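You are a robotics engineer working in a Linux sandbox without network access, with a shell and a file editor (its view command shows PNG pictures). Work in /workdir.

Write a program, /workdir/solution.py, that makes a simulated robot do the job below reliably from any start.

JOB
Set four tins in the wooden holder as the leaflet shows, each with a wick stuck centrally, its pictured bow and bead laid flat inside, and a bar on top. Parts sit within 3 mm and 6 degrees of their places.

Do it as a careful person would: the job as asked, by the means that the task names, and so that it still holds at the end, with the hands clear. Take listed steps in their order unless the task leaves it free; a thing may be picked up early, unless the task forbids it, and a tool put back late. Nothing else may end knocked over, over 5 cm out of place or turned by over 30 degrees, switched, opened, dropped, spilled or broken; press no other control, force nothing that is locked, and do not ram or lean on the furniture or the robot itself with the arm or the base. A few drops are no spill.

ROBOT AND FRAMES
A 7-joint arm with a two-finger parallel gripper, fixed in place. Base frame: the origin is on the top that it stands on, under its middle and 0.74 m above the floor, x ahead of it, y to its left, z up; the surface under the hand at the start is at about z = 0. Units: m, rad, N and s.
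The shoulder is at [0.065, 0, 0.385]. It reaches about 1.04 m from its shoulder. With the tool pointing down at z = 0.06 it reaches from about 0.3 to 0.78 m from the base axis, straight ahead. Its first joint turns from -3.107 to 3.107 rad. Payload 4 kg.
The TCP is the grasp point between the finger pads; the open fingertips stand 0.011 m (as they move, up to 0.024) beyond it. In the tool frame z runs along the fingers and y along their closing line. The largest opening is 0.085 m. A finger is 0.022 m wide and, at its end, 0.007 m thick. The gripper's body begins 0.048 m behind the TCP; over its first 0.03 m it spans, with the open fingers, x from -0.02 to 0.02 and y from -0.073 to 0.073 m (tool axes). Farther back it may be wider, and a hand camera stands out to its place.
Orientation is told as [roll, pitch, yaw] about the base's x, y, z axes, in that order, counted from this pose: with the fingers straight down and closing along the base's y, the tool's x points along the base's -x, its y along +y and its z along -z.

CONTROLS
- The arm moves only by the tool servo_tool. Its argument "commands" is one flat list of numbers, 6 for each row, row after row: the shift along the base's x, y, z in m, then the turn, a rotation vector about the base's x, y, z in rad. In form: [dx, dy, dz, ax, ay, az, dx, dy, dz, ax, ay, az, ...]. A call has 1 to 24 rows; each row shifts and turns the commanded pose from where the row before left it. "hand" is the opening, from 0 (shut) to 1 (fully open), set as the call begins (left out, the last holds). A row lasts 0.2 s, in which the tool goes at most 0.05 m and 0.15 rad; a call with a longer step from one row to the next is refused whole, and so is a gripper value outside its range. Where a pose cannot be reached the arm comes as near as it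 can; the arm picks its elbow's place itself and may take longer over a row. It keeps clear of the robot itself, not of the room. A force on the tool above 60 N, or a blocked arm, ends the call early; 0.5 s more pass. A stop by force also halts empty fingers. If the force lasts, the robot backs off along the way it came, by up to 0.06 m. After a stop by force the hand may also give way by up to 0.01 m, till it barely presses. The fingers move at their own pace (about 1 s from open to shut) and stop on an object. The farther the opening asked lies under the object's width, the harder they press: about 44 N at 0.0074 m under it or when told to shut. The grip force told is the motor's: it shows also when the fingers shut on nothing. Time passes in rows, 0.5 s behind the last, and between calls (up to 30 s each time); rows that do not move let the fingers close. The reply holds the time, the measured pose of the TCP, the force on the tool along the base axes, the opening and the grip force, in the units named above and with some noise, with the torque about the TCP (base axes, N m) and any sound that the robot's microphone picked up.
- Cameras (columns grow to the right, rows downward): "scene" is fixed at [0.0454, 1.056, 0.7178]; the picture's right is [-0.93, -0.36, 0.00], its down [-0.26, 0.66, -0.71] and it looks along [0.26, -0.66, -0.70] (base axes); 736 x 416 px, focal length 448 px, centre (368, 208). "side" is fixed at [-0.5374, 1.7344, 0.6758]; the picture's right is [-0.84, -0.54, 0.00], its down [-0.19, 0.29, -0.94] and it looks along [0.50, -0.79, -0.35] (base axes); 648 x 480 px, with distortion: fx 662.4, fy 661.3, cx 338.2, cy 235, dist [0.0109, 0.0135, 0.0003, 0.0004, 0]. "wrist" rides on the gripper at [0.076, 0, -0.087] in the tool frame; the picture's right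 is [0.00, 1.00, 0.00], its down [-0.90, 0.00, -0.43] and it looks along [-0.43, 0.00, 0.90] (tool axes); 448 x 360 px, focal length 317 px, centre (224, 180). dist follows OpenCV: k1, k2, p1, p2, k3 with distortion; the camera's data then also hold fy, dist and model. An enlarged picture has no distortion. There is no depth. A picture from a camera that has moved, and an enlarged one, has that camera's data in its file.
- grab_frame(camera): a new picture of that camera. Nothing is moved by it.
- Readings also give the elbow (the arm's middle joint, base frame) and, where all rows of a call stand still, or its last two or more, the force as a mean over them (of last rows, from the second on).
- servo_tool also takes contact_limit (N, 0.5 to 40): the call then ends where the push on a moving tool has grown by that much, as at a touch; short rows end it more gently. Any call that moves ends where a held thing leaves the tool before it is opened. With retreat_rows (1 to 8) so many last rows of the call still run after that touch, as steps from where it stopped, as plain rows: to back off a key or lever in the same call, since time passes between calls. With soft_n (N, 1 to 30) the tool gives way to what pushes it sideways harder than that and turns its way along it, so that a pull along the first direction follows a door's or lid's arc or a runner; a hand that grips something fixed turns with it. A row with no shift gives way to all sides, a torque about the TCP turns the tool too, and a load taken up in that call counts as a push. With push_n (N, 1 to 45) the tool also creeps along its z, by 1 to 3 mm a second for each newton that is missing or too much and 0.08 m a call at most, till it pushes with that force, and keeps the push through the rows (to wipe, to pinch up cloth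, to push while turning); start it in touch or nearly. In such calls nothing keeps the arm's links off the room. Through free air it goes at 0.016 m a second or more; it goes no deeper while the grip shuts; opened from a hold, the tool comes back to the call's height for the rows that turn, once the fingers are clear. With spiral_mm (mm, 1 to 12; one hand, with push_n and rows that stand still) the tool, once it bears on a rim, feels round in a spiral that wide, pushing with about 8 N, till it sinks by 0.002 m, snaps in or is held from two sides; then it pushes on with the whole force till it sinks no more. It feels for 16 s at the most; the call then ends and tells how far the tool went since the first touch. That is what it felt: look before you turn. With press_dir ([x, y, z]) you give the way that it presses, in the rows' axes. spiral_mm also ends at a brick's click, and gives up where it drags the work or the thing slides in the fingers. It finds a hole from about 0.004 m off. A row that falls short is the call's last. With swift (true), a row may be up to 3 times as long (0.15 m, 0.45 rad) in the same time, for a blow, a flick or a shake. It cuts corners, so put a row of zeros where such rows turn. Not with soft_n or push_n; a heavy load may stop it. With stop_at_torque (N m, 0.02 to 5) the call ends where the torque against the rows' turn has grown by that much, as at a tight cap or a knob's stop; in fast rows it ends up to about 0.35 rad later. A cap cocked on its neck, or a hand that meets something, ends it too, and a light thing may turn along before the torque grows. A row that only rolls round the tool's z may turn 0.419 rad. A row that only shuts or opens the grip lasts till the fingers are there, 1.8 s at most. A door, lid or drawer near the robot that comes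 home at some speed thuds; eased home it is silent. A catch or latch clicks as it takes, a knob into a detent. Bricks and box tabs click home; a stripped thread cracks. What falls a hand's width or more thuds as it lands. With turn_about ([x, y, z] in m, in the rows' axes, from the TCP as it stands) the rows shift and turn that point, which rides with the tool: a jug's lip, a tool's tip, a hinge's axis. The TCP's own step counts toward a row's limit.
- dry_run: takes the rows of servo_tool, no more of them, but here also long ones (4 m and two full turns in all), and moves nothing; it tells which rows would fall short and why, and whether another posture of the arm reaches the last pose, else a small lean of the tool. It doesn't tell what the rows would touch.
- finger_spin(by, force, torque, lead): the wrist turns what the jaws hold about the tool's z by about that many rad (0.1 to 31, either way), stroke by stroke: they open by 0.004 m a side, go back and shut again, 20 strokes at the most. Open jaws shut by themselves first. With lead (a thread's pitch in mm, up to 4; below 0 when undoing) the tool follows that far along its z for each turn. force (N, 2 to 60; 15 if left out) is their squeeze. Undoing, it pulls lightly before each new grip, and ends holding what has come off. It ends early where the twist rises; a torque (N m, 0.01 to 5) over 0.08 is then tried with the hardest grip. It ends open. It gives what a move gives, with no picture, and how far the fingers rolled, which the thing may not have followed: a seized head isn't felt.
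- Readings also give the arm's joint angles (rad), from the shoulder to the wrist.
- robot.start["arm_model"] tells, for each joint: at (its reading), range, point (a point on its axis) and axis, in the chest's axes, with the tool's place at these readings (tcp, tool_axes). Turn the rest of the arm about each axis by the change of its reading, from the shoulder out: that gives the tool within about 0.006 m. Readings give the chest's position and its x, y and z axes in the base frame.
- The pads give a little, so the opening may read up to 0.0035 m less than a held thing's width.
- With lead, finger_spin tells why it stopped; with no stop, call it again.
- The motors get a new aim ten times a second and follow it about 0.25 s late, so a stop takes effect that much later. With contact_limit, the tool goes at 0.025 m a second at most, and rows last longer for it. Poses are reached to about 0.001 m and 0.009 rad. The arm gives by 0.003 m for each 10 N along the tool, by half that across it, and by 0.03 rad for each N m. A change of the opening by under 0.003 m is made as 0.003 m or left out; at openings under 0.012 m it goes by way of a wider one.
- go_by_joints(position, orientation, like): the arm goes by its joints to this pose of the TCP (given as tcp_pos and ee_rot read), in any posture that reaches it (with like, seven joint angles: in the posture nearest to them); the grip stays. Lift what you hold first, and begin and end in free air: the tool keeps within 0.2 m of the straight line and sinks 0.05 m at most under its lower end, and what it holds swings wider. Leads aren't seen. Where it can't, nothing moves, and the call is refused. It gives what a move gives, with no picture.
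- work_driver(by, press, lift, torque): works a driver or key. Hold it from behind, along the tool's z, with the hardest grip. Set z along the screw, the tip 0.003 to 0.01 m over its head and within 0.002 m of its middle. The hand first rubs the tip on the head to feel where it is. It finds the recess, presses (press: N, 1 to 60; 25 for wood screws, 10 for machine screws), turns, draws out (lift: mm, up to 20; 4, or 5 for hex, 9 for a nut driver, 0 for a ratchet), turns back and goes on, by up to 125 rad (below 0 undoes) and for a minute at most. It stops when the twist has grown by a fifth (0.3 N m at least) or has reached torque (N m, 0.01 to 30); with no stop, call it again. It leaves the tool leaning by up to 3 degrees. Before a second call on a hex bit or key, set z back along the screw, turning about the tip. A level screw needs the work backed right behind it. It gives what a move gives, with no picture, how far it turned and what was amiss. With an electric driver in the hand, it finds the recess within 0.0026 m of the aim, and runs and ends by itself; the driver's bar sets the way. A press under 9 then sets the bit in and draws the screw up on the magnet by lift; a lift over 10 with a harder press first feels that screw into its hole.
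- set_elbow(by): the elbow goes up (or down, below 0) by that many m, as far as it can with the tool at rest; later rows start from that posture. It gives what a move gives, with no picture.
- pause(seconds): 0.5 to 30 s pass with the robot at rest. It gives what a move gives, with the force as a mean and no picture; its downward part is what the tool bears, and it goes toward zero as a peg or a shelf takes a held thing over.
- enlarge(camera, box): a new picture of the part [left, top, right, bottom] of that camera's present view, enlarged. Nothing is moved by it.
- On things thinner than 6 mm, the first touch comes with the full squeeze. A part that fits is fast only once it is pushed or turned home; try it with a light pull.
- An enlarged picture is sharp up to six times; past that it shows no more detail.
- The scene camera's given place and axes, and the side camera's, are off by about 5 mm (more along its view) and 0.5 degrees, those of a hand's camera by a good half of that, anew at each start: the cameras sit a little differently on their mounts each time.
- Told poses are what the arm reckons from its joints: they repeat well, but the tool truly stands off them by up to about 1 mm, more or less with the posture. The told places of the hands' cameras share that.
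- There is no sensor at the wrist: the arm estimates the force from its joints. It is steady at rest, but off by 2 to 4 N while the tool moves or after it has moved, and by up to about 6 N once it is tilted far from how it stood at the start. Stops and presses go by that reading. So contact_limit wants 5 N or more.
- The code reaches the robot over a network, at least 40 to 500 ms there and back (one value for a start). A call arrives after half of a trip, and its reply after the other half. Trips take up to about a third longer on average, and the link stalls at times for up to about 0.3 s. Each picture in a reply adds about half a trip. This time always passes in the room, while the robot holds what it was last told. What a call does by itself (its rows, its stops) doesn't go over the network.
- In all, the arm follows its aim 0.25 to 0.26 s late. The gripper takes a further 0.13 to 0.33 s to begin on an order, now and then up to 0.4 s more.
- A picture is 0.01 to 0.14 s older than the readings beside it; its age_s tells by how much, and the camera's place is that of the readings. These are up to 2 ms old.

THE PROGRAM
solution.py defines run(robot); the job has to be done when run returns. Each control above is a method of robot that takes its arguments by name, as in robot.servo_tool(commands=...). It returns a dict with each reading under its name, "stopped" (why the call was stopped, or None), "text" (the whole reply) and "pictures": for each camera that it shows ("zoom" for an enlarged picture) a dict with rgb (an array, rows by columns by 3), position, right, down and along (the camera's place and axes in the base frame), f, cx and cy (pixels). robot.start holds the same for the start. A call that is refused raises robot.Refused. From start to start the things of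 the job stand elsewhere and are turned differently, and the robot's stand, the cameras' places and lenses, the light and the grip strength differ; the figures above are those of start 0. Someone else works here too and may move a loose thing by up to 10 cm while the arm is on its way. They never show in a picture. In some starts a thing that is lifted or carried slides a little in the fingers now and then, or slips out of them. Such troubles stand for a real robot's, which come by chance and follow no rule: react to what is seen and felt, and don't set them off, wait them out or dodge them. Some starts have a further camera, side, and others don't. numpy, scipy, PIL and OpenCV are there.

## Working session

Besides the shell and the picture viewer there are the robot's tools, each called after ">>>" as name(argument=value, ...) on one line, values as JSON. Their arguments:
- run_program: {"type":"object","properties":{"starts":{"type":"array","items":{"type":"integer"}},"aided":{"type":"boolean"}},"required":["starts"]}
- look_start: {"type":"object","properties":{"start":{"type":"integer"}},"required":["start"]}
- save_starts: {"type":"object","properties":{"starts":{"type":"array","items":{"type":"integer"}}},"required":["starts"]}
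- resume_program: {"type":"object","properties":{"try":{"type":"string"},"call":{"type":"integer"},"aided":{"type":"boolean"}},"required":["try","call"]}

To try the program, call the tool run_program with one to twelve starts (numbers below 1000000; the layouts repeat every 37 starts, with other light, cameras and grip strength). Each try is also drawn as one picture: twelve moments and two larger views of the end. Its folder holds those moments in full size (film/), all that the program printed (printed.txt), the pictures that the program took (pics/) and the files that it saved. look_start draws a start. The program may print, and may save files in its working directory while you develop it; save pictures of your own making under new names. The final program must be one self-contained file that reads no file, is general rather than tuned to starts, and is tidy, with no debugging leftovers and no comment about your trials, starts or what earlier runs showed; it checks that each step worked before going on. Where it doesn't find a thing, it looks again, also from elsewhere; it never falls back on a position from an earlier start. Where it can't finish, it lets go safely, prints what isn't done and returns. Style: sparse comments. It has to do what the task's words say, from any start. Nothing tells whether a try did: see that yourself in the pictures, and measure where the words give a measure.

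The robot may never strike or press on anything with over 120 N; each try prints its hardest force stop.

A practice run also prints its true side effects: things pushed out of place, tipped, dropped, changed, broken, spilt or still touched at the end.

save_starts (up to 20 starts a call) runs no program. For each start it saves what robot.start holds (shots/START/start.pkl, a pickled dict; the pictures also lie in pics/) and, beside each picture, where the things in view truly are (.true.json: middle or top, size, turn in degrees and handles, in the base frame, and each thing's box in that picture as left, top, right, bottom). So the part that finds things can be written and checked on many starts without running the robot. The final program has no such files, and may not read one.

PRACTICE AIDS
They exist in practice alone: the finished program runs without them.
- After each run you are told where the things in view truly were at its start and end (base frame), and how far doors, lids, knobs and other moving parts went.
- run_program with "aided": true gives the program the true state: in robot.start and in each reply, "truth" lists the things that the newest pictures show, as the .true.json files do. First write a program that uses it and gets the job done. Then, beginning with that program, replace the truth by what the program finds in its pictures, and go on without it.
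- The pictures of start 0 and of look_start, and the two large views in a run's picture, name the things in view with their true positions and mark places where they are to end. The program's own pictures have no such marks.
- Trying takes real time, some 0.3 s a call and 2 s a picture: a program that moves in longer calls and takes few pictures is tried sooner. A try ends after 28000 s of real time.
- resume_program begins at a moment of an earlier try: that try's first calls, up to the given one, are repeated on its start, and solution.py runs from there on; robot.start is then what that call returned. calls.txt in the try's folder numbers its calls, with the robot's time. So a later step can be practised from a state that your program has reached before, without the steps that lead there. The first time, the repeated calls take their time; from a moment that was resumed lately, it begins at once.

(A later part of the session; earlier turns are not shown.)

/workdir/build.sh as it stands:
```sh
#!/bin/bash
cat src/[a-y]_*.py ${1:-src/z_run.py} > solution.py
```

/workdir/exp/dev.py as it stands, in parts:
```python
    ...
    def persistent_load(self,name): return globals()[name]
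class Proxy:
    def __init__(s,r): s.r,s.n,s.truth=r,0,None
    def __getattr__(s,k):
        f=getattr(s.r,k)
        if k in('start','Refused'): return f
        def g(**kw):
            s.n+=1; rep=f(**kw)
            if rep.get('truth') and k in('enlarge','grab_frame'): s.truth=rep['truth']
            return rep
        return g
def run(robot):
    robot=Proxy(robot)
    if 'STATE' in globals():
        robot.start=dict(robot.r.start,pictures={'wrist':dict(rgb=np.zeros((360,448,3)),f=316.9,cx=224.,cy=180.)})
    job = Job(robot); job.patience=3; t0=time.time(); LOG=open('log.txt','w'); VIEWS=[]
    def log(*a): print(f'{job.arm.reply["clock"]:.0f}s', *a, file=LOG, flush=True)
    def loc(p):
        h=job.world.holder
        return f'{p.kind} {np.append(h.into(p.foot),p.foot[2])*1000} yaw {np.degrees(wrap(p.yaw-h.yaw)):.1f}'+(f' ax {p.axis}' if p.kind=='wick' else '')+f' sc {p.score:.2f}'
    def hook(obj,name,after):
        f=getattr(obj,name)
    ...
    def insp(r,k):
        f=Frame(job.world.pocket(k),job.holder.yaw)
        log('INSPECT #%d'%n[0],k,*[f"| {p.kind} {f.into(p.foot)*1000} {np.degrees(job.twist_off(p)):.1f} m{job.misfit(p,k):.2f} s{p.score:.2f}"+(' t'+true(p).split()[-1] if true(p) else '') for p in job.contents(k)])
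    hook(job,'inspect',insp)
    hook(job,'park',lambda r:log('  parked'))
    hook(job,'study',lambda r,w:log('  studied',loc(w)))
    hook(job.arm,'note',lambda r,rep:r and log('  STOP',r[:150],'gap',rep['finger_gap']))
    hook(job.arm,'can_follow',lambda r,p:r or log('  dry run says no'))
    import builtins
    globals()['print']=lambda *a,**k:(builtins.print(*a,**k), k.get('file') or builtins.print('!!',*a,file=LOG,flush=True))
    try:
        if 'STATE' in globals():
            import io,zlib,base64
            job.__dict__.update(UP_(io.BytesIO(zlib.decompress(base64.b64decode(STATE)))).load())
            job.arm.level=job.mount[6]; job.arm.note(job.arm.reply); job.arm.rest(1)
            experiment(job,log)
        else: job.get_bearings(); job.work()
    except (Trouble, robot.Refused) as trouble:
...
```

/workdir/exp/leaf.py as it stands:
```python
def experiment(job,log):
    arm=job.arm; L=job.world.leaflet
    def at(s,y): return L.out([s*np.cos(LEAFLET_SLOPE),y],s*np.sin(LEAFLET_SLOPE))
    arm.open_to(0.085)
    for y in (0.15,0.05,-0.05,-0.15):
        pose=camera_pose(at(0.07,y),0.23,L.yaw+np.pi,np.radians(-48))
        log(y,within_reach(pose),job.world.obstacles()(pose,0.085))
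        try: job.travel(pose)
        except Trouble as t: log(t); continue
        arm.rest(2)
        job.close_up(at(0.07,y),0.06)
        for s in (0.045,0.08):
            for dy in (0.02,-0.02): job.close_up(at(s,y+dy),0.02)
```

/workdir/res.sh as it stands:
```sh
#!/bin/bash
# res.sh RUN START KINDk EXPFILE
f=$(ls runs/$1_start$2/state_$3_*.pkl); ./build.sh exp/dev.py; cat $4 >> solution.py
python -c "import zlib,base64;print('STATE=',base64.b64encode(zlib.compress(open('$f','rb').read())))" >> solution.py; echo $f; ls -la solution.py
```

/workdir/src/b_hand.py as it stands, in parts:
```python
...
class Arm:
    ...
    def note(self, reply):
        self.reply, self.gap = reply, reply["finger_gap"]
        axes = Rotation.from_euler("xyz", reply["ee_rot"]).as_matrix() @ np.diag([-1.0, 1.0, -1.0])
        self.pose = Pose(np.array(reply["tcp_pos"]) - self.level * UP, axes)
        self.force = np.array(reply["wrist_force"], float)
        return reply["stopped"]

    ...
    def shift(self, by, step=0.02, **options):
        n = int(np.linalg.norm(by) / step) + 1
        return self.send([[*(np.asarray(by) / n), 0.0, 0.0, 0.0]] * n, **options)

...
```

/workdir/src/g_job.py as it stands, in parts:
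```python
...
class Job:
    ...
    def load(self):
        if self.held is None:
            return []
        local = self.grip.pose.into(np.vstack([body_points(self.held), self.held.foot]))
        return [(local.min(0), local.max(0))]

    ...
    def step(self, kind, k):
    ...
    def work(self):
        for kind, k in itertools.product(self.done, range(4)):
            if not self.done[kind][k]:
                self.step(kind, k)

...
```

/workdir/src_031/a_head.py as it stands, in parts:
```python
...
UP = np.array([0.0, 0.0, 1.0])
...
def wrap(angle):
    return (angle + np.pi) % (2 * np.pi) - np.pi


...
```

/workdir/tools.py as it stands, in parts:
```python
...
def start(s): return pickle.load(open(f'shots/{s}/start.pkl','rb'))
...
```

```bash
cd /workdir && ./lg 032 2 | tail -n 45 | cut -c1-170
```

```text
537s look #35 tin [ 45.66 -42.62 6. ] yaw 45.0 sc 1.00 d [0.06 1.04] 0.0 TRUE [ 45.73 -43.6 19. ] yaw -41 tilt 0
537s look #36 wick [ 42.99 -42.37 43.12] yaw 74.4 ax [ 0. -0. 1.] sc 0.96 d [-0.93 0.91] 0.0 TRUE [ 42.9 -43.6 71. ] yaw -115 tilt 0
564s feel [-0. -0. -8.] True z 63.8 F [1.1 1.6 2.5]
564s look #37 tin [ 45.43 -42.35 6. ] yaw 45.0 sc 1.00 d [-0.24 0.27] 0.0 TRUE [ 45.73 -43.6 19. ] yaw -41 tilt 0
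564s look #38 wick [ 44.56 -42. 8. ] yaw 74.5 ax [ 0. -0. 1.] sc 0.96 d [-1.13 1.21] 0.0 TRUE [ 45.03 -42.89 35. ] yaw -115 tilt 0
572s feel [-0. -0. -8.] True z 63.4 F [ 1.1 -0.9 2.9]
572s look #39 tin [ 45.4 -42.48 6. ] yaw 45.0 sc 1.00 d [-0.03 -0.13] 0.0 TRUE [ 45.73 -43.6 19. ] yaw -41 tilt 0
572s look #40 wick [ 44.46 -42.43 8. ] yaw 74.1 ax [ 0. -0. 1.] sc 0.95 d [-0.98 0.74] 0.0 TRUE [ 44.32 -43.6 35. ] yaw -116 tilt 0
579s stick 0.0015 False
579s look #42 tin [ 45.69 -42.51 6. ] yaw 45.0 sc 1.00 d [ 0.29 -0.03] 0.0 TRUE [ 45.73 -43.6 19. ] yaw -41 tilt 0
579s look #43 wick [ 43.67 -43.22 17.62] yaw 74.1 ax [ 0. -0. 1.] sc 0.96 d [-1.13 0.03] 0.0 TRUE [ 44.32 -43.6 45. ] yaw -116 tilt 0
602s feel [-0. -0. -8.] True z 63.8 F [-0.3 -1.2 2.7]
602s look #44 tin [ 45.96 -42.18 6. ] yaw 45.0 sc 1.00 d [0.28 0.33] 0.0 TRUE [ 45.73 -43.6 19. ] yaw -41 tilt 0
602s look #45 wick [ 44.78 -41.61 8. ] yaw 74.1 ax [ 0. -0. 1.] sc 0.92 d [-0.67 0.57] 0.0 TRUE [ 45.03 -42.89 35. ] yaw -115 tilt 0
612s stick 0.0019 True
622s INSPECT #48 2 | tin [-0.06 -0.33] 0.0 m0.11 s1.00 t0 | wick [-1.18 0.6 ] 0.0 m0.49 s1.00 t0
622s PLAN 3 wick [ 15.13 -311.26 -1.81] yaw 45.0 ax [0. 0. 1.] sc 0.97 cost 0.0 DTrue RFalse lean [ 0. -0. 0.] twist -0.1 w 0.018
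630s look #49 wick [ 15.08 -311.39 -1.8 ] yaw 45.0 ax [0.01 0. 1. ] sc 0.94 d [-0.06 -0.12] 0.0 TRUE [ 15.32 -311.59 27. ] yaw -173 tilt 0
639s feel [ 0.21 -0.22 -26.44] False z 54.5 F [ 0.2 -0.5 3.5]
645s took gap 0.0024 27.8 q [-0.4 0.6 -0. 2.4 0.2 0.1 -0.3]
649s look #50 tin [-46.05 -42.51 6. ] yaw 45.0 sc 0.99 d [-0.39 1.15] 0.0 TRUE [-46.19 -43.59 19. ] yaw 15 tilt 0
649s look #51 wick [-47.68 -43.21 42.41] yaw 120.2 ax [-0. 0.01 1. ] sc 0.96 d [-0.09 0.54] 0.0 TRUE [-47.6 -43.59 72. ] yaw -102 tilt 0
662s feel [-0. -0. -8.] False z 62.6 F [-1. -1.8 8.4]
!! wick 4: the wick does not meet the tin's floor where it should
671s feel [ 0.42 0.2 -9.9 ] False z 57.0 F [-1. 2.1 3.4]
676s parked
676s PLAN 3 wick [ 200. -300. 0.] yaw 45.0 ax [0. 0. 1.] sc 0.94 cost 0.0 DTrue RFalse lean [ 0. -0. 0.] twist 0.02 w 0.018
680s look #52 wick [ 199.62 -300.62 -0.01] yaw 45.0 ax [-0. 0. 1.] sc 0.98 d [-0.38 -0.62] 0.0 TRUE [ 200.58 -300.28 29. ] yaw 176 tilt 0
689s feel [ 0.09 -0.16 -26.13] False z 56.3 F [0.5 0.5 3.2]
695s took gap 0.0024 28.4 q [-0.6 0.8 -0.1 1.8 0.2 0.5 -0.1]
699s look #53 tin [-46.81 -41.04 6. ] yaw 45.0 sc 0.38 d [-0.76 1.47] 0.0 TRUE [-45.48 -42.89 56. ] yaw 11 tilt 0
!! wick 4: a tin is not where it was
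708s feel [ 0.2 -0.03 -10.29] False z 57.0 F [ 1.1 -0.4 1.4]
713s parked
713s PLAN 3 wick [ 200. -300. 0.] yaw 45.0 ax [0. 0. 1.] sc 0.98 cost 0.0 DTrue RFalse lean [ 0. -0. 0.] twist 0.02 w 0.018
716s look #54 wick [ 200.27 -300.31 -0.01] yaw 45.0 ax [-0. 0. 1.] sc 0.98 d [ 0.27 -0.31] 0.0 TRUE [ 200.58 -300.28 29. ] yaw 176 tilt 0
725s feel [ -0.14 0.2 -25.63] False z 56.9 F [0.3 0.3 2.5]
735s took gap 0.0024 27.9 q [-0.6 0.8 -0.1 1.8 0.2 0.5 -0.1]
739s look #55 tin [-46.59 -40.91 6. ] yaw 45.0 sc 0.41 d [-0.54 1.6 ] 0.0 TRUE [-46.9 -42.89 55. ] yaw 11 tilt 0
!! wick 4: a tin is not where it was
!! Stopping: wick 4 could not be put in
752s feel [ -0.37 0.41 -10.69] False z 56.7 F [-2. -0.4 2.8]
757s parked
!! Not done: wick 4, bow 1, bow 2, bow 3, bow 4, bead 1, bead 2, bead 3, bead 4, bar 1, bar 2, bar 3, bar 4
!! real 323
```

```bash
cd /workdir && sed -n '195,225p' runs/032_start0/calls.txt | cut -c1-260; python - <<'E'
import pickle
s=pickle.load(open('shots/0/start.pkl','rb'))
print(s['arm_model'])
E
```

```text
195 275.8 s servo_tool
196 276.8 s servo_tool
197 277.8 s servo_tool
198 278.8 s servo_tool
199 279.9 s servo_tool
200 281.5 s servo_tool
201 282.7 s servo_tool
202 284.1 s servo_tool
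203 285.5 s servo_tool
204 289.3 s servo_tool
205 289.6 s enlarge
206 291.0 s servo_tool
207 292.0 s servo_tool
208 293.0 s servo_tool
209 294.0 s servo_tool
210 295.1 s servo_tool
211 296.1 s servo_tool
212 297.1 s servo_tool
213 298.2 s servo_tool
214 299.2 s servo_tool
215 300.2 s servo_tool
216 301.2 s servo_tool
217 302.3 s servo_tool
218 303.3 s servo_tool
219 304.3 s servo_tool
220 305.4 s servo_tool
221 307.5 s servo_tool
222 308.6 s servo_tool
223 310.5 s servo_tool
224 311.5 s servo_tool
225 313.5 s servo_tool
{'at': [1.55736, 0.57823, 0.03595, 1.37532, -0.02217, 1.187, 1.62298], 'range': [[-3.05433, 3.05433], [-2.19911, 2.19911], [-3.05433, 3.05433], [0.03491, 2.53073], [-3.05433, 3.05433], [-2.04204, 2.04204], [-3.05433, 3.05433]], 'point': [[0.06, 0.0, -0.1283], [0.0654, -0.0001, 0.0], [0.0733, 0.1148, 0.1762], [0.0685, 0.2301, 0.3522], [0.0721, 0.4235, 0.2743], [0.0769, 0.5216, 0.2348], [0.0766, 0.5219, 0.0673]], 'axis': [[0.0, 0.0, 1.0], [-0.9999, 0.0135, 0.0], [-0.0074, -0.5466, -0.8374], [-0.9989, 0.0435, -0.0196], [-0.0477, -0.9265, 0.3732], [-0.9987, 0.0518, 0.0009], [0.0008, -0.0014, 1.0]], 'slides': [False, False, False, False, False, False, False], 'tcp': [0.0765, 0.5221, -0.0747], 'tool_axes': [[-1.0, -0.0003, 0.0008], [-0.0003, 1.0, 0.0014], [-0.0008, 0.0014, -1.0]]}
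```

```bash
cd /workdir && python - <<'E'
s=open('exp/dev.py').read()
s=s.replace("""            if rep.get('truth') and""","""            if k not in('enlarge','grab_frame','dry_run'):
                c=np.reshape(kw.get('commands',[0]*6),(-1,6))
                builtins.print(s.n,f"{rep['clock']:.0f}s",k[:5],len(c),np.round(c.sum(0)*1000,1),'->',np.round(np.array(rep['tcp_pos'])*1000,1),np.round(np.array(rep['ee_rot'])*1000),'q',np.round(rep['joint angles'],2),'F',np.round(rep['wrist_force']),rep['finger_gap'],(rep['stopped'] or '')[:60],file=TRACE,flush=True)
            if rep.get('truth') and""").replace("class Proxy:","import builtins\nclass Proxy:").replace("    robot=Proxy(robot)\n","    global TRACE; TRACE=open('trace.txt','w')\n    robot=Proxy(robot)\n").replace("    import builtins\n    globals","    globals")
open('exp/dev.py','w').write(s)
open('exp/cont.py','w').write("def experiment(job,log):\n    job.work()\n")
open('exp/flip.py','w').write('''def experiment(job,log):
    job.step('tin',3)
    job.step('wick',0)
    arm=job.arm
    arm.shift(0.1*UP)
    q=list(arm.reply['joint angles']); s=np.sign(q[4]); log(q)
    like=[q[0],q[1],0,q[3],0,-q[5],wrap(q[6]+q[4])]
    try:
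        r=job.robot.go_by_joints(position=arm.reply['tcp_pos'],orientation=arm.reply['ee_rot'],like=like); arm.note(r); log(r['text'])
    except job.robot.Refused as e: log('refused',e)
''')
E
./res.sh 032 0 tin3 exp/flip.py
```

```text
runs/032_start0/state_tin3_229.pkl
-rw-r--r-- 1 agent agent 596154 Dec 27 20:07 solution.py
```

>>> resume_program(try="032_start0", call=229)

```text
start 0: the program ran to its end; ended at 502 s after 134 calls; force stops 0; side effects: none; picture: runs/033_start0/film.png
truly, at the start (base frame, m): unwicked tin middle [0.212, 0.672, 0.013], turned -129.0 degrees; tabbed wick middle [0.19, 0.301, 0.027], turned -136.0 degrees; puffy black bow middle [0.251, 0.247, 0.008], turned -80.0 degrees; large yellow bead middle [0.209, 0.201, 0.011], turned -90.0 degrees; wick bar middle [0.468, 0.701, 0.006], turned 145.0 degrees; unwicked tin middle [0.073, 0.474, 0.013], turned 24.0 degrees; tabbed wick middle [0.37, 0.261, 0.027], turned 70.0 degrees; puffy red bow middle [0.167, 0.247, 0.008], turned -105.0 degrees; large green bead middle [0.293, 0.201, 0.011], turned -90.0 degrees; wick bar middle [0.348, 0.554, 0.006], turned -97.0 degrees; unwicked tin middle [0.39, 0.443, 0.013], turned 142.0 degrees; tabbed wick middle [0.391, 0.089, 0.027], turned -164.0 degrees; puffy blue bow middle [0.293, 0.247, 0.008], turned -90.0 degrees; large pink bead middle [0.167, 0.201, 0.011], turned -90.0 degrees; wick bar middle [0.25, 0.568, 0.006], turned 98.0 degrees; unwicked tin middle [0.072, 0.671, 0.013], turned -63.0 degrees
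truly, at the end (base frame, m): unwicked tin middle [0.281, 0.357, 0.019], turned -144.0 degrees; tabbed wick middle [0.19, 0.301, 0.027], turned -136.0 degrees; puffy black bow middle [0.251, 0.247, 0.008], turned -80.0 degrees; large yellow bead middle [0.209, 0.201, 0.011], turned -90.0 degrees; wick bar middle [0.468, 0.701, 0.006], turned 145.0 degrees; unwicked tin middle [0.281, 0.443, 0.019], turned -6.0 degrees; tabbed wick middle [0.37, 0.261, 0.027], turned 70.0 degrees; puffy red bow middle [0.167, 0.247, 0.008], turned -105.0 degrees; large green bead middle [0.293, 0.201, 0.011], turned -90.0 degrees; wick bar middle [0.348, 0.554, 0.006], turned -97.0 degrees; unwicked tin middle [0.189, 0.357, 0.019], turned 157.0 degrees; tabbed wick middle [0.189, 0.444, 0.035], turned -88.0 degrees; puffy blue bow middle [0.293, 0.247, 0.008], turned -90.0 degrees; large pink bead middle [0.167, 0.201, 0.011], turned -90.0 degrees; wick bar middle [0.25, 0.568, 0.006], turned 98.0 degrees; unwicked tin middle [0.19, 0.443, 0.019], turned -77.0 degrees
Not done: wick 2, wick 3, wick 4, bow 1, bow 2, bow 3, bow 4, bead 1, bead 2, bead 3, bead 4, bar 1, bar 2, bar 3, bar 4
real 66
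```

```bash
cd /workdir && cat runs/033_start0/trace.txt | tr -s ' ' | sed 's/servo //; s/\[ /[/g; s/\. / /g; s/\.\]/]/g' | awk 'NR>22' | cut -c1-150 | head -75; tail -3 runs/033_start0/log.txt | cut -c1-600
```

```text
26 354s 1 [0.1 0.2 0 0 0 0 ] -> [189.3 357.1 50.2] [0 5 -1833] q [1.18 0.84 -0.06 2.09 0.21 0.21 -0.11] F [-0 -0 -2] 0.0576 
27 355s 1 [0.1 0.2 0 0 0 0 ] -> [189.2 358.2 50.3] [0 5 -1833] q [1.18 0.84 -0.06 2.09 0.21 0.22 -0.11] F [0 -0 -2] 0.0576 
28 356s 1 [0.1 -0.4 0 0 0 0 ] -> [189.5 356.9 50.1] [0 3 -1833] q [1.18 0.84 -0.06 2.09 0.21 0.21 -0.11] F [0 -0 -2] 0.0576 
29 357s 1 [-0 0.3 0 0 0 0 ] -> [189.5 357.1 50.2] [0 5 -1833] q [1.18 0.84 -0.06 2.09 0.21 0.21 -0.11] F [0 -0 -2] 0.0576 
30 358s 1 [-0 0.2 0 0 0 0 ] -> [189.7 357.8 50 ] [0 3 -1833] q [1.18 0.84 -0.06 2.09 0.21 0.22 -0.11] F [-0 0 -2] 0.0576 
31 359s 1 [-0.1 -0.2 0 0 0 0 ] -> [189.8 357.9 50.2] [0 5 -1833] q [1.18 0.84 -0.06 2.09 0.21 0.22 -0.11] F [-0 0 -2] 0.0576 
32 360s 1 [-0.2 -0.2 0 0 0 0 ] -> [189.8 357.9 50.1] [0 5 -1833] q [1.18 0.84 -0.06 2.09 0.21 0.22 -0.11] F [-0 0 -2] 0.0576 
33 361s 1 [-0.2 -0.2 0 0 0 0 ] -> [188.7 357.6 49.9] [0 3 -1833] q [1.18 0.84 -0.06 2.09 0.21 0.21 -0.11] F [0 1 -2] 0.0576 
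34 362s 1 [0.4 -0.1 0 0 0 0 ] -> [188.8 357.7 50 ] [0 5 -1833] q [1.18 0.84 -0.06 2.09 0.21 0.21 -0.11] F [0 1 -2] 0.0576 
35 363s 1 [0.3 -0.1 0 0 0 0 ] -> [190.3 357.2 50 ] [0 3 -1833] q [1.18 0.84 -0.06 2.09 0.21 0.21 -0.11] F [-0 1 -2] 0.0576 
36 364s 1 [-0.4 0.1 0 0 0 0 ] -> [189.4 356.9 50.2] [0 3 -1833] q [1.18 0.84 -0.06 2.09 0.21 0.21 -0.11] F [-0 1 -2] 0.0576 
37 366s 5 [0.1 0.6 -12.9 0 0 0 ] -> [189.5 357.9 39.3] [0 5 -1833] q [1.18 0.87 -0.05 2.09 0.21 0.19 -0.11] F [-1 2 1] 0.0576 stopped in row 5: the fo
38 368s 1 [0 0.1 -2 0 0 0 ] -> [189.5 358 39.3] [0 5 -1833] q [1.18 0.87 -0.05 2.09 0.21 0.19 -0.11] F [-2 2 1] 0.0576 stopped in row 1: the force on 
39 369s 1 [0 0 0 0 0 0] -> [189.5 358 39.2] [0 5 -1833] q [1.18 0.87 -0.05 2.09 0.21 0.19 -0.11] F [-2 2 0] 0.0677 
40 370s 1 [0 0 0 0 0 0] -> [189.5 358 39.2] [0 5 -1833] q [1.18 0.87 -0.05 2.09 0.21 0.19 -0.11] F [-2 3 0] 0.0677 
41 372s 6 [-0.1 -0.3 65 0 0 0 ] -> [189.2 357.2 104 ] [0 5 -1833] q [1.14 0.7 -0.1 2.09 0.19 0.36 -0.09] F [-2 0 -3] 0.0677 
42 374s 1 [0 0 0 0 0 0] -> [189.2 357.4 104 ] [0 5 -1833] q [1.14 0.7 -0.1 2.09 0.19 0.36 -0.09] F [-1 0 -3] 0.0851 
43 377s 13 [16.5 -27.3 -2.8 465.8 72.7 760.9] -> [205.8 329.7 100.5] [-3 444 -1047] q [0.4 0.84 -0.53 2.33 0.68 -0.07 0.66] F [-1 2 -1] 0.0851 
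44 380s set_e 1 [0 0 0 0 0 0] -> [205.8 329.6 100.6] [-3 444 -1047] q [0.76 0.75 -0.04 2.34 1.43 -0.4 -0.13] F [-1 2 -1] 0.0851 
48 384s 1 [0 0 0 0 0 0] -> [205.8 329.7 100.5] [-3 442 -1047] q [0.76 0.75 -0.04 2.34 1.43 -0.4 -0.13] F [-1 2 -1] 0.018 
49 389s 21 [185 -240 20.7 -582.6 120.3 -1774.5] -> [390.5 89.7 121.6] [0 0 -2878] q [0.83 0.74 0.8 2.22 2.13 -0.61 -2.13] F [-1 1 -0] 0.018 
50 391s set_e 1 [0 0 0 0 0 0] -> [390.8 89.8 121.9] [0 0 -2880] q [0.42 0.62 0.21 2.21 2.78 -0.35 -2.78] F [-1 1 -1] 0.018 
52 394s 4 [-0 -0.5 -39.7 0 0 0.2] -> [390.5 89.2 81.7] [0 -2 -2878] q [0.41 0.73 0.2 2.22 2.56 -0.24 -2.57] F [-2 2 -1] 0.018 
53 394s 1 [0.2 0.1 0.3 0 0 0 ] -> [390.3 89.2 81.8] [0 0 -2878] q [0.41 0.73 0.2 2.22 2.56 -0.24 -2.57] F [-2 2 -1] 0.018 
54 396s 1 [0.3 0.1 0.2 0 0 0 ] -> [391.5 89.6 83.2] [-2 -2 -2880] q [0.43 0.73 0.23 2.22 2.51 -0.26 -2.52] F [-1 2 -1] 0.018 
55 397s 1 [-0.4 -0.2 -0.6 0 0 0 ] -> [390.5 88.7 81.8] [0 -2 -2878] q [0.42 0.73 0.22 2.22 2.5 -0.25 -2.51] F [-1 1 -2] 0.018 
56 398s 1 [0.2 0.4 0.2 0 0 0 ] -> [391.5 89.7 81.9] [0 0 -2878] q [0.43 0.73 0.22 2.22 2.5 -0.26 -2.51] F [-1 1 -2] 0.018 
57 400s 9 [-0.7 -0.4 -25.7 0 0 0 ] -> [390 89.6 55.9] [0 -2 -2880] q [0.37 0.8 0.15 2.22 2.46 -0.17 -2.47] F [2 2 -0] 0.018 
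58 401s 1 [0.5 -0.2 0.2 0 0 0 ] -> [390.1 89.7 55.9] [0 -2 -2878] q [0.37 0.8 0.14 2.22 2.46 -0.17 -2.47] F [2 2 -0] 0.018 
59 402s 1 [0.4 -0.2 0.2 0 0 0 ] -> [391.2 89.3 56 ] [0 -2 -2880] q [0.37 0.8 0.15 2.21 2.46 -0.17 -2.47] F [1 1 -1] 0.018 
60 404s 1 [0 0 0 0 0 0] -> [390.9 89.6 56 ] [0 -2 -2878] q [0.37 0.8 0.15 2.21 2.45 -0.17 -2.47] F [1 1 -1] 0.0023 
61 405s 2 [0 0 0 0 0 0] -> [390.9 89.6 56 ] [0 -2 -2878] q [0.37 0.8 0.15 2.21 2.45 -0.17 -2.47] F [1 1 -1] 0.0023 
62 407s 3 [0 0 12 0 0 0] -> [390.4 89.5 68.8] [0 0 -2878] q [0.4 0.77 0.19 2.22 2.46 -0.21 -2.47] F [-1 2 -2] 0.0023 
63 408s 3 [0 0 30 0 0 0] -> [390.9 89.3 98.8] [-2 0 -2878] q [0.48 0.69 0.3 2.22 2.49 -0.32 -2.5 ] F [-3 -0 -1] 0.0023 
64 412s 17 [-203.1 354.2 0.6 -3.6 -0.5 1307.7] -> [187.3 443.7 98.4] [4 -4 -1578] q [1.57 0.83 0.42 1.82 2.6 -0.61 -2.4 ] F [-2 2 0] 0.0023 
67 415s 2 [0.2 -0.3 -4 0 0 0 ] -> [187.9 442.9 94.6] [4 -4 -1578] q [1.56 0.84 0.42 1.82 2.6 -0.6 -2.39] F [-1 2 -1] 0.0023 
68 416s 1 [-0.2 0.3 -0.1 0 0 0 ] -> [187.8 443.1 94.8] [4 -4 -1578] q [1.56 0.84 0.42 1.82 2.6 -0.6 -2.39] F [-2 2 -1] 0.0023 
69 417s 1 [-0.2 0.2 -0.2 0 0 0 ] -> [187.7 443.6 94.7] [3 -3 -1569] q [1.56 0.84 0.42 1.82 2.6 -0.6 -2.38] F [-1 2 -1] 0.0023 
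70 418s 3 [-0.2 -0.2 -27.3 -1 -1 -9 ] -> [186.9 443.3 67.1] [4 -3 -1579] q [1.55 0.89 0.39 1.82 2.55 -0.55 -2.36] F [-0 1 0] 0.0023 
71 419s 1 [0.4 0 0.2 0 0 0 ] -> [187.9 443.7 67.5] [4 -3 -1578] q [1.54 0.89 0.39 1.82 2.55 -0.55 -2.36] F [-0 2 -0] 0.0023 
72 420s 1 [-0.2 -0.2 -0 0 0 0 ] -> [187.7 443.6 67.4] [4 -3 -1578] q [1.54 0.89 0.39 1.82 2.55 -0.55 -2.36] F [-0 2 -0] 0.0023 
73 421s 1 [-0.1 -0.1 0 0 0 0 ] -> [187.7 443.6 67.4] [4 -3 -1578] q [1.54 0.89 0.39 1.82 2.55 -0.55 -2.36] F [-0 2 -0] 0.0023 
74 422s 1 [-0.1 -0.1 0 0 0 0 ] -> [186.8 443.2 67.2] [4 -3 -1578] q [1.55 0.89 0.39 1.82 2.55 -0.55 -2.36] F [0 2 -0] 0.0023 
75 423s 1 [0.4 0.1 0 0 0 0 ] -> [188.1 442.8 67.4] [4 -3 -1578] q [1.54 0.89 0.39 1.82 2.55 -0.55 -2.35] F [0 2 -1] 0.0023 
76 424s 1 [-0.3 0.3 0 0 0 0 ] -> [188 444.1 67.4] [4 -3 -1578] q [1.55 0.89 0.39 1.82 2.55 -0.55 -2.36] F [0 1 -0] 0.0023 
77 425s 1 [-0.2 -0.4 0 0 0 0 ] -> [186.6 443.4 67.3] [4 -3 -1578] q [1.55 0.89 0.39 1.82 2.55 -0.55 -2.36] F [0 1 0] 0.0023 
78 426s 1 [0.5 -0 0 0 0 0 ] -> [188.3 442.6 67.4] [4 -3 -1579] q [1.54 0.89 0.39 1.82 2.55 -0.55 -2.35] F [-0 2 -0] 0.0023 
79 427s 1 [-0.4 0.4 0 0 0 0.5] -> [187.8 443.7 67.4] [4 -3 -1578] q [1.55 0.89 0.39 1.82 2.55 -0.55 -2.35] F [0 1 -1] 0.0023 
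80 428s 1 [-0.1 -0.2 0 0 0 0 ] -> [187.8 443.7 67.4] [4 -3 -1578] q [1.55 0.89 0.39 1.82 2.55 -0.55 -2.35] F [0 1 -1] 0.0023 
81 429s 1 [-0.1 -0.2 0 0 0 0 ] -> [186.7 443.5 67.3] [4 -3 -1578] q [1.55 0.89 0.39 1.82 2.55 -0.55 -2.36] F [0 1 -1] 0.0023 
82 430s 1 [0.4 -0.1 0 0 0 0 ] -> [186.9 442.5 67.5] [4 -3 -1578] q [1.55 0.89 0.39 1.82 2.55 -0.55 -2.35] F [0 2 -1] 0.0023 
83 431s 1 [0.3 0.4 0 0 0 0 ] -> [188 443.2 67.5] [4 -3 -1579] q [1.55 0.89 0.39 1.82 2.55 -0.55 -2.35] F [-0 1 -0] 0.0023 
84 432s 1 [-0.2 0.1 0 0 0 0.5] -> [187.8 443.4 67.7] [4 -3 -1578] q [1.55 0.89 0.39 1.82 2.55 -0.55 -2.35] F [-0 1 -0] 0.0023 
85 433s 1 [-0.2 -0 0 0 0 0 ] -> [187.8 443.4 67.6] [4 -3 -1578] q [1.55 0.89 0.39 1.82 2.55 -0.55 -2.35] F [-0 1 -0] 0.0023 
86 434s 1 [-0.2 -0 0 0 0 0 ] -> [187.8 443.4 67.6] [4 -3 -1578] q [1.55 0.89 0.39 1.82 2.55 -0.55 -2.35] F [-0 1 -0] 0.0023 
87 436s 3 [0 0 -8 0 0 0] -> [187.2 443.4 64.2] [4 -3 -1579] q [1.55 0.9 0.39 1.82 2.54 -0.55 -2.35] F [0 0 1] 0.0023 stopped in row 3: the force on th
88 437s 2 [0 0 -4.6 0 0 0 ] -> [187.3 443.6 64.2] [4 -3 -1578] q [1.55 0.9 0.39 1.82 2.54 -0.55 -2.35] F [0 0 1] 0.0023 stopped in row 2: the force on
91 440s 2 [0.7 0.1 2 0 0 0 ] -> [188.3 444.1 66.5] [4 -3 -1578] q [1.55 0.9 0.39 1.82 2.54 -0.55 -2.35] F [-0 0 -0] 0.0023 
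92 441s 1 [-0.2 -0.2 -0.2 0 0 0 ] -> [188.3 444 66.3] [4 -3 -1578] q [1.55 0.9 0.39 1.82 2.54 -0.55 -2.35] F [-0 1 -0] 0.0023 
93 442s 1 [-0.2 -0.2 0 0 0 0 ] -> [187.2 443.8 66.1] [4 -3 -1578] q [1.55 0.9 0.39 1.82 2.54 -0.55 -2.35] F [0 0 0] 0.0023 
94 443s 1 [0.4 -0.1 0 0 0 0 ] -> [187.3 443.6 66 ] [4 -3 -1578] q [1.55 0.9 0.39 1.82 2.54 -0.55 -2.35] F [0 0 0] 0.0023 
95 444s 1 [0.3 0 0 0 0 0 ] -> [188.5 443 65.7] [4 -3 -1578] q [1.55 0.9 0.39 1.82 2.54 -0.55 -2.34] F [-1 0 0] 0.0023 
96 445s 1 [-0.3 0.3 0 0 0 0 ] -> [188.3 443.9 65.7] [4 -3 -1579] q [1.55 0.9 0.39 1.82 2.54 -0.55 -2.35] F [-0 -0 1] 0.0023 
97 446s 1 [-0.2 -0.1 0 0 0 0.5] -> [188.1 444 65.6] [4 -3 -1578] q [1.55 0.9 0.39 1.82 2.54 -0.55 -2.34] F [-0 -0 1] 0.0023 
98 447s 1 [-0.1 -0.2 0 0 0 0 ] -> [187.5 442.6 65.8] [4 -3 -1578] q [1.55 0.9 0.39 1.82 2.54 -0.55 -2.34] F [0 0 0] 0.0023 
99 448s 1 [0.2 0.5 0 0 0 0 ] -> [187.8 443.4 65.6] [4 -3 -1578] q [1.55 0.9 0.39 1.82 2.54 -0.55 -2.34] F [0 1 1] 0.0023 
100 449s 1 [0.1 0.2 0 0 0 0 ] -> [187.6 443.7 66 ] [4 -3 -1578] q [1.55 0.9 0.39 1.82 2.54 -0.55 -2.34] F [0 1 1] 0.0023 
101 450s 1 [0.2 -0 0 0 0 0 ] -> [187.6 443.7 65.9] [4 -3 -1578] q [1.55 0.9 0.39 1.82 2.54 -0.55 -2.34] F [0 1 1] 0.0023 
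102 451s 1 [0.2 -0 0 0 0 0 ] -> [188.3 443.9 65.8] [4 -3 -1578] q [1.55 0.9 0.39 1.82 2.54 -0.55 -2.34] F [-0 1 1] 0.0023 
103 452s 1 [-0.2 -0.1 0 0 0 0 ] -> [188.2 443.9 65.8] [4 -3 -1579] q [1.55 0.9 0.39 1.82 2.54 -0.55 -2.34] F [0 1 1] 0.0023 
104 453s 1 [-0.1 -0.1 0 0 0 0.5] -> [188.2 443.9 65.9] [4 -3 -1578] q [1.55 0.9 0.39 1.82 2.54 -0.55 -2.34] F [0 1 1] 0.0023 
105 454s 1 [-0.1 -0.1 0 0 0 0 ] -> [188.2 443.9 65.9] [4 -3 -1578] q [1.55 0.9 0.39 1.82 2.54 -0.55 -2.34] F [0 1 1] 0.0023 
106 455s 1 [-0.1 -0.1 0 0 0 0 ] -> [188.2 443.9 65.9] [4 -3 -1578] q [1.55 0.9 0.39 1.82 2.54 -0.55 -2.34] F [0 1 1] 0.0023 
107 456s 3 [0 0 -8 0 0 0] -> [187.7 443.8 64.2] [4 -3 -1578] q [1.55 0.9 0.39 1.82 2.53 -0.55 -2.34] F [0 1 2] 0.0023 stopped in row 3: the force on t
108 458s 3 [0 0 -6.3 0 0 0 ] -> [187.7 443.8 64.2] [4 -3 -1578] q [1.55 0.9 0.4 1.82 2.53 -0.55 -2.34] F [0 1 1] 0.0023 stopped in row 3: the force on
chest axes: [[1.0, 0.0, 0.0], [0.0, 1.0, 0.0], [0.0, 0.0, 1.0]]
!! Not done: wick 2, wick 3, wick 4, bow 1, bow 2, bow 3, bow 4, bead 1, bead 2, bead 3, bead 4, bar 1, bar 2, bar 3, bar 4
!! real 66
```

```bash
cd /workdir && tail -16 runs/033_start0/log.txt | cut -c1-400; tail -5 runs/033_start0/trace.txt | tr -s ' '
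```

```text
475s   stick 0.0015 True
487s INSPECT #15 0 | tin [0.44 0.09] 0.0 m0.15 s1.00 | wick [-0.94  0.84] 0.0 m0.52 s1.00
490s [0.85, 0.466, -0.368, 2.269, 2.611, -0.03, -2.192]
499s clock: 499.0
tcp_pos: [0.1894, 0.411, 0.2019]
ee_rot: [-0.002, 0.445, -1.574]
wrist_force: [-2.2, 3.7, 0.6]
moment: [-0.47, -0.21, -0.33]
finger_gap: 0.0851
grip_force: 0.1
joint angles: [0.838, 0.468, -0.384, 2.271, 2.843, -0.026, -2.426]
elbow: [0.1899, 0.1349, 0.7621]
chest position: [-0.0, 0.0002, 0.385]
chest axes: [[1.0, 0.0, 0.0], [0.0, 1.0, 0.0], [0.0, 0.0, 1.0]]
!! Not done: wick 2, wick 3, wick 4, bow 1, bow 2, bow 3, bow 4, bead 1, bead 2, bead 3, bead 4, bar 1, bar 2, bar 3, bar 4
!! real 66
128 487s set_e 1 [0 0 0 0 0 0] -> [189.2 411.6 101.3] [ -2. 444. -1573.] q [ 0.86 0.79 -0.37 2.32 2.98 0.33 -2.49] F [-2. 2. -1.] 0.0851 
131 490s servo 6 [ 0. 0. 100. 0. 0. 0.] -> [189.2 411.5 201.8] [ -2. 444. -1573.] q [ 0.85 0.47 -0.37 2.27 2.61 -0.03 -2.19] F [-3. 1. -1.] 0.0851 
132 499s go_by 1 [0 0 0 0 0 0] -> [189.4 411. 201.9] [ -2. 445. -1574.] q [ 0.84 0.47 -0.38 2.27 2.84 -0.03 -2.43] F [-2. 4. 1.] 0.0851 
133 500s servo 3 [ 0. 0. 40. 0. 0. 0.] -> [189. 411.5 241.8] [ -2. 445. -1574.] q [ 0.93 0.34 -0.26 2.23 2.66 -0.2 -2.27] F [-0. 1. -1.] 0.0851 
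134 501s servo 1 [0. 0. 0. 0. 0. 0.] -> [189.1 411.5 241.9] [ -2. 445. -1574.] q [ 0.93 0.34 -0.26 2.23 2.66 -0.2 -2.27] F [-0. 1. -2.] 0.0851 
```

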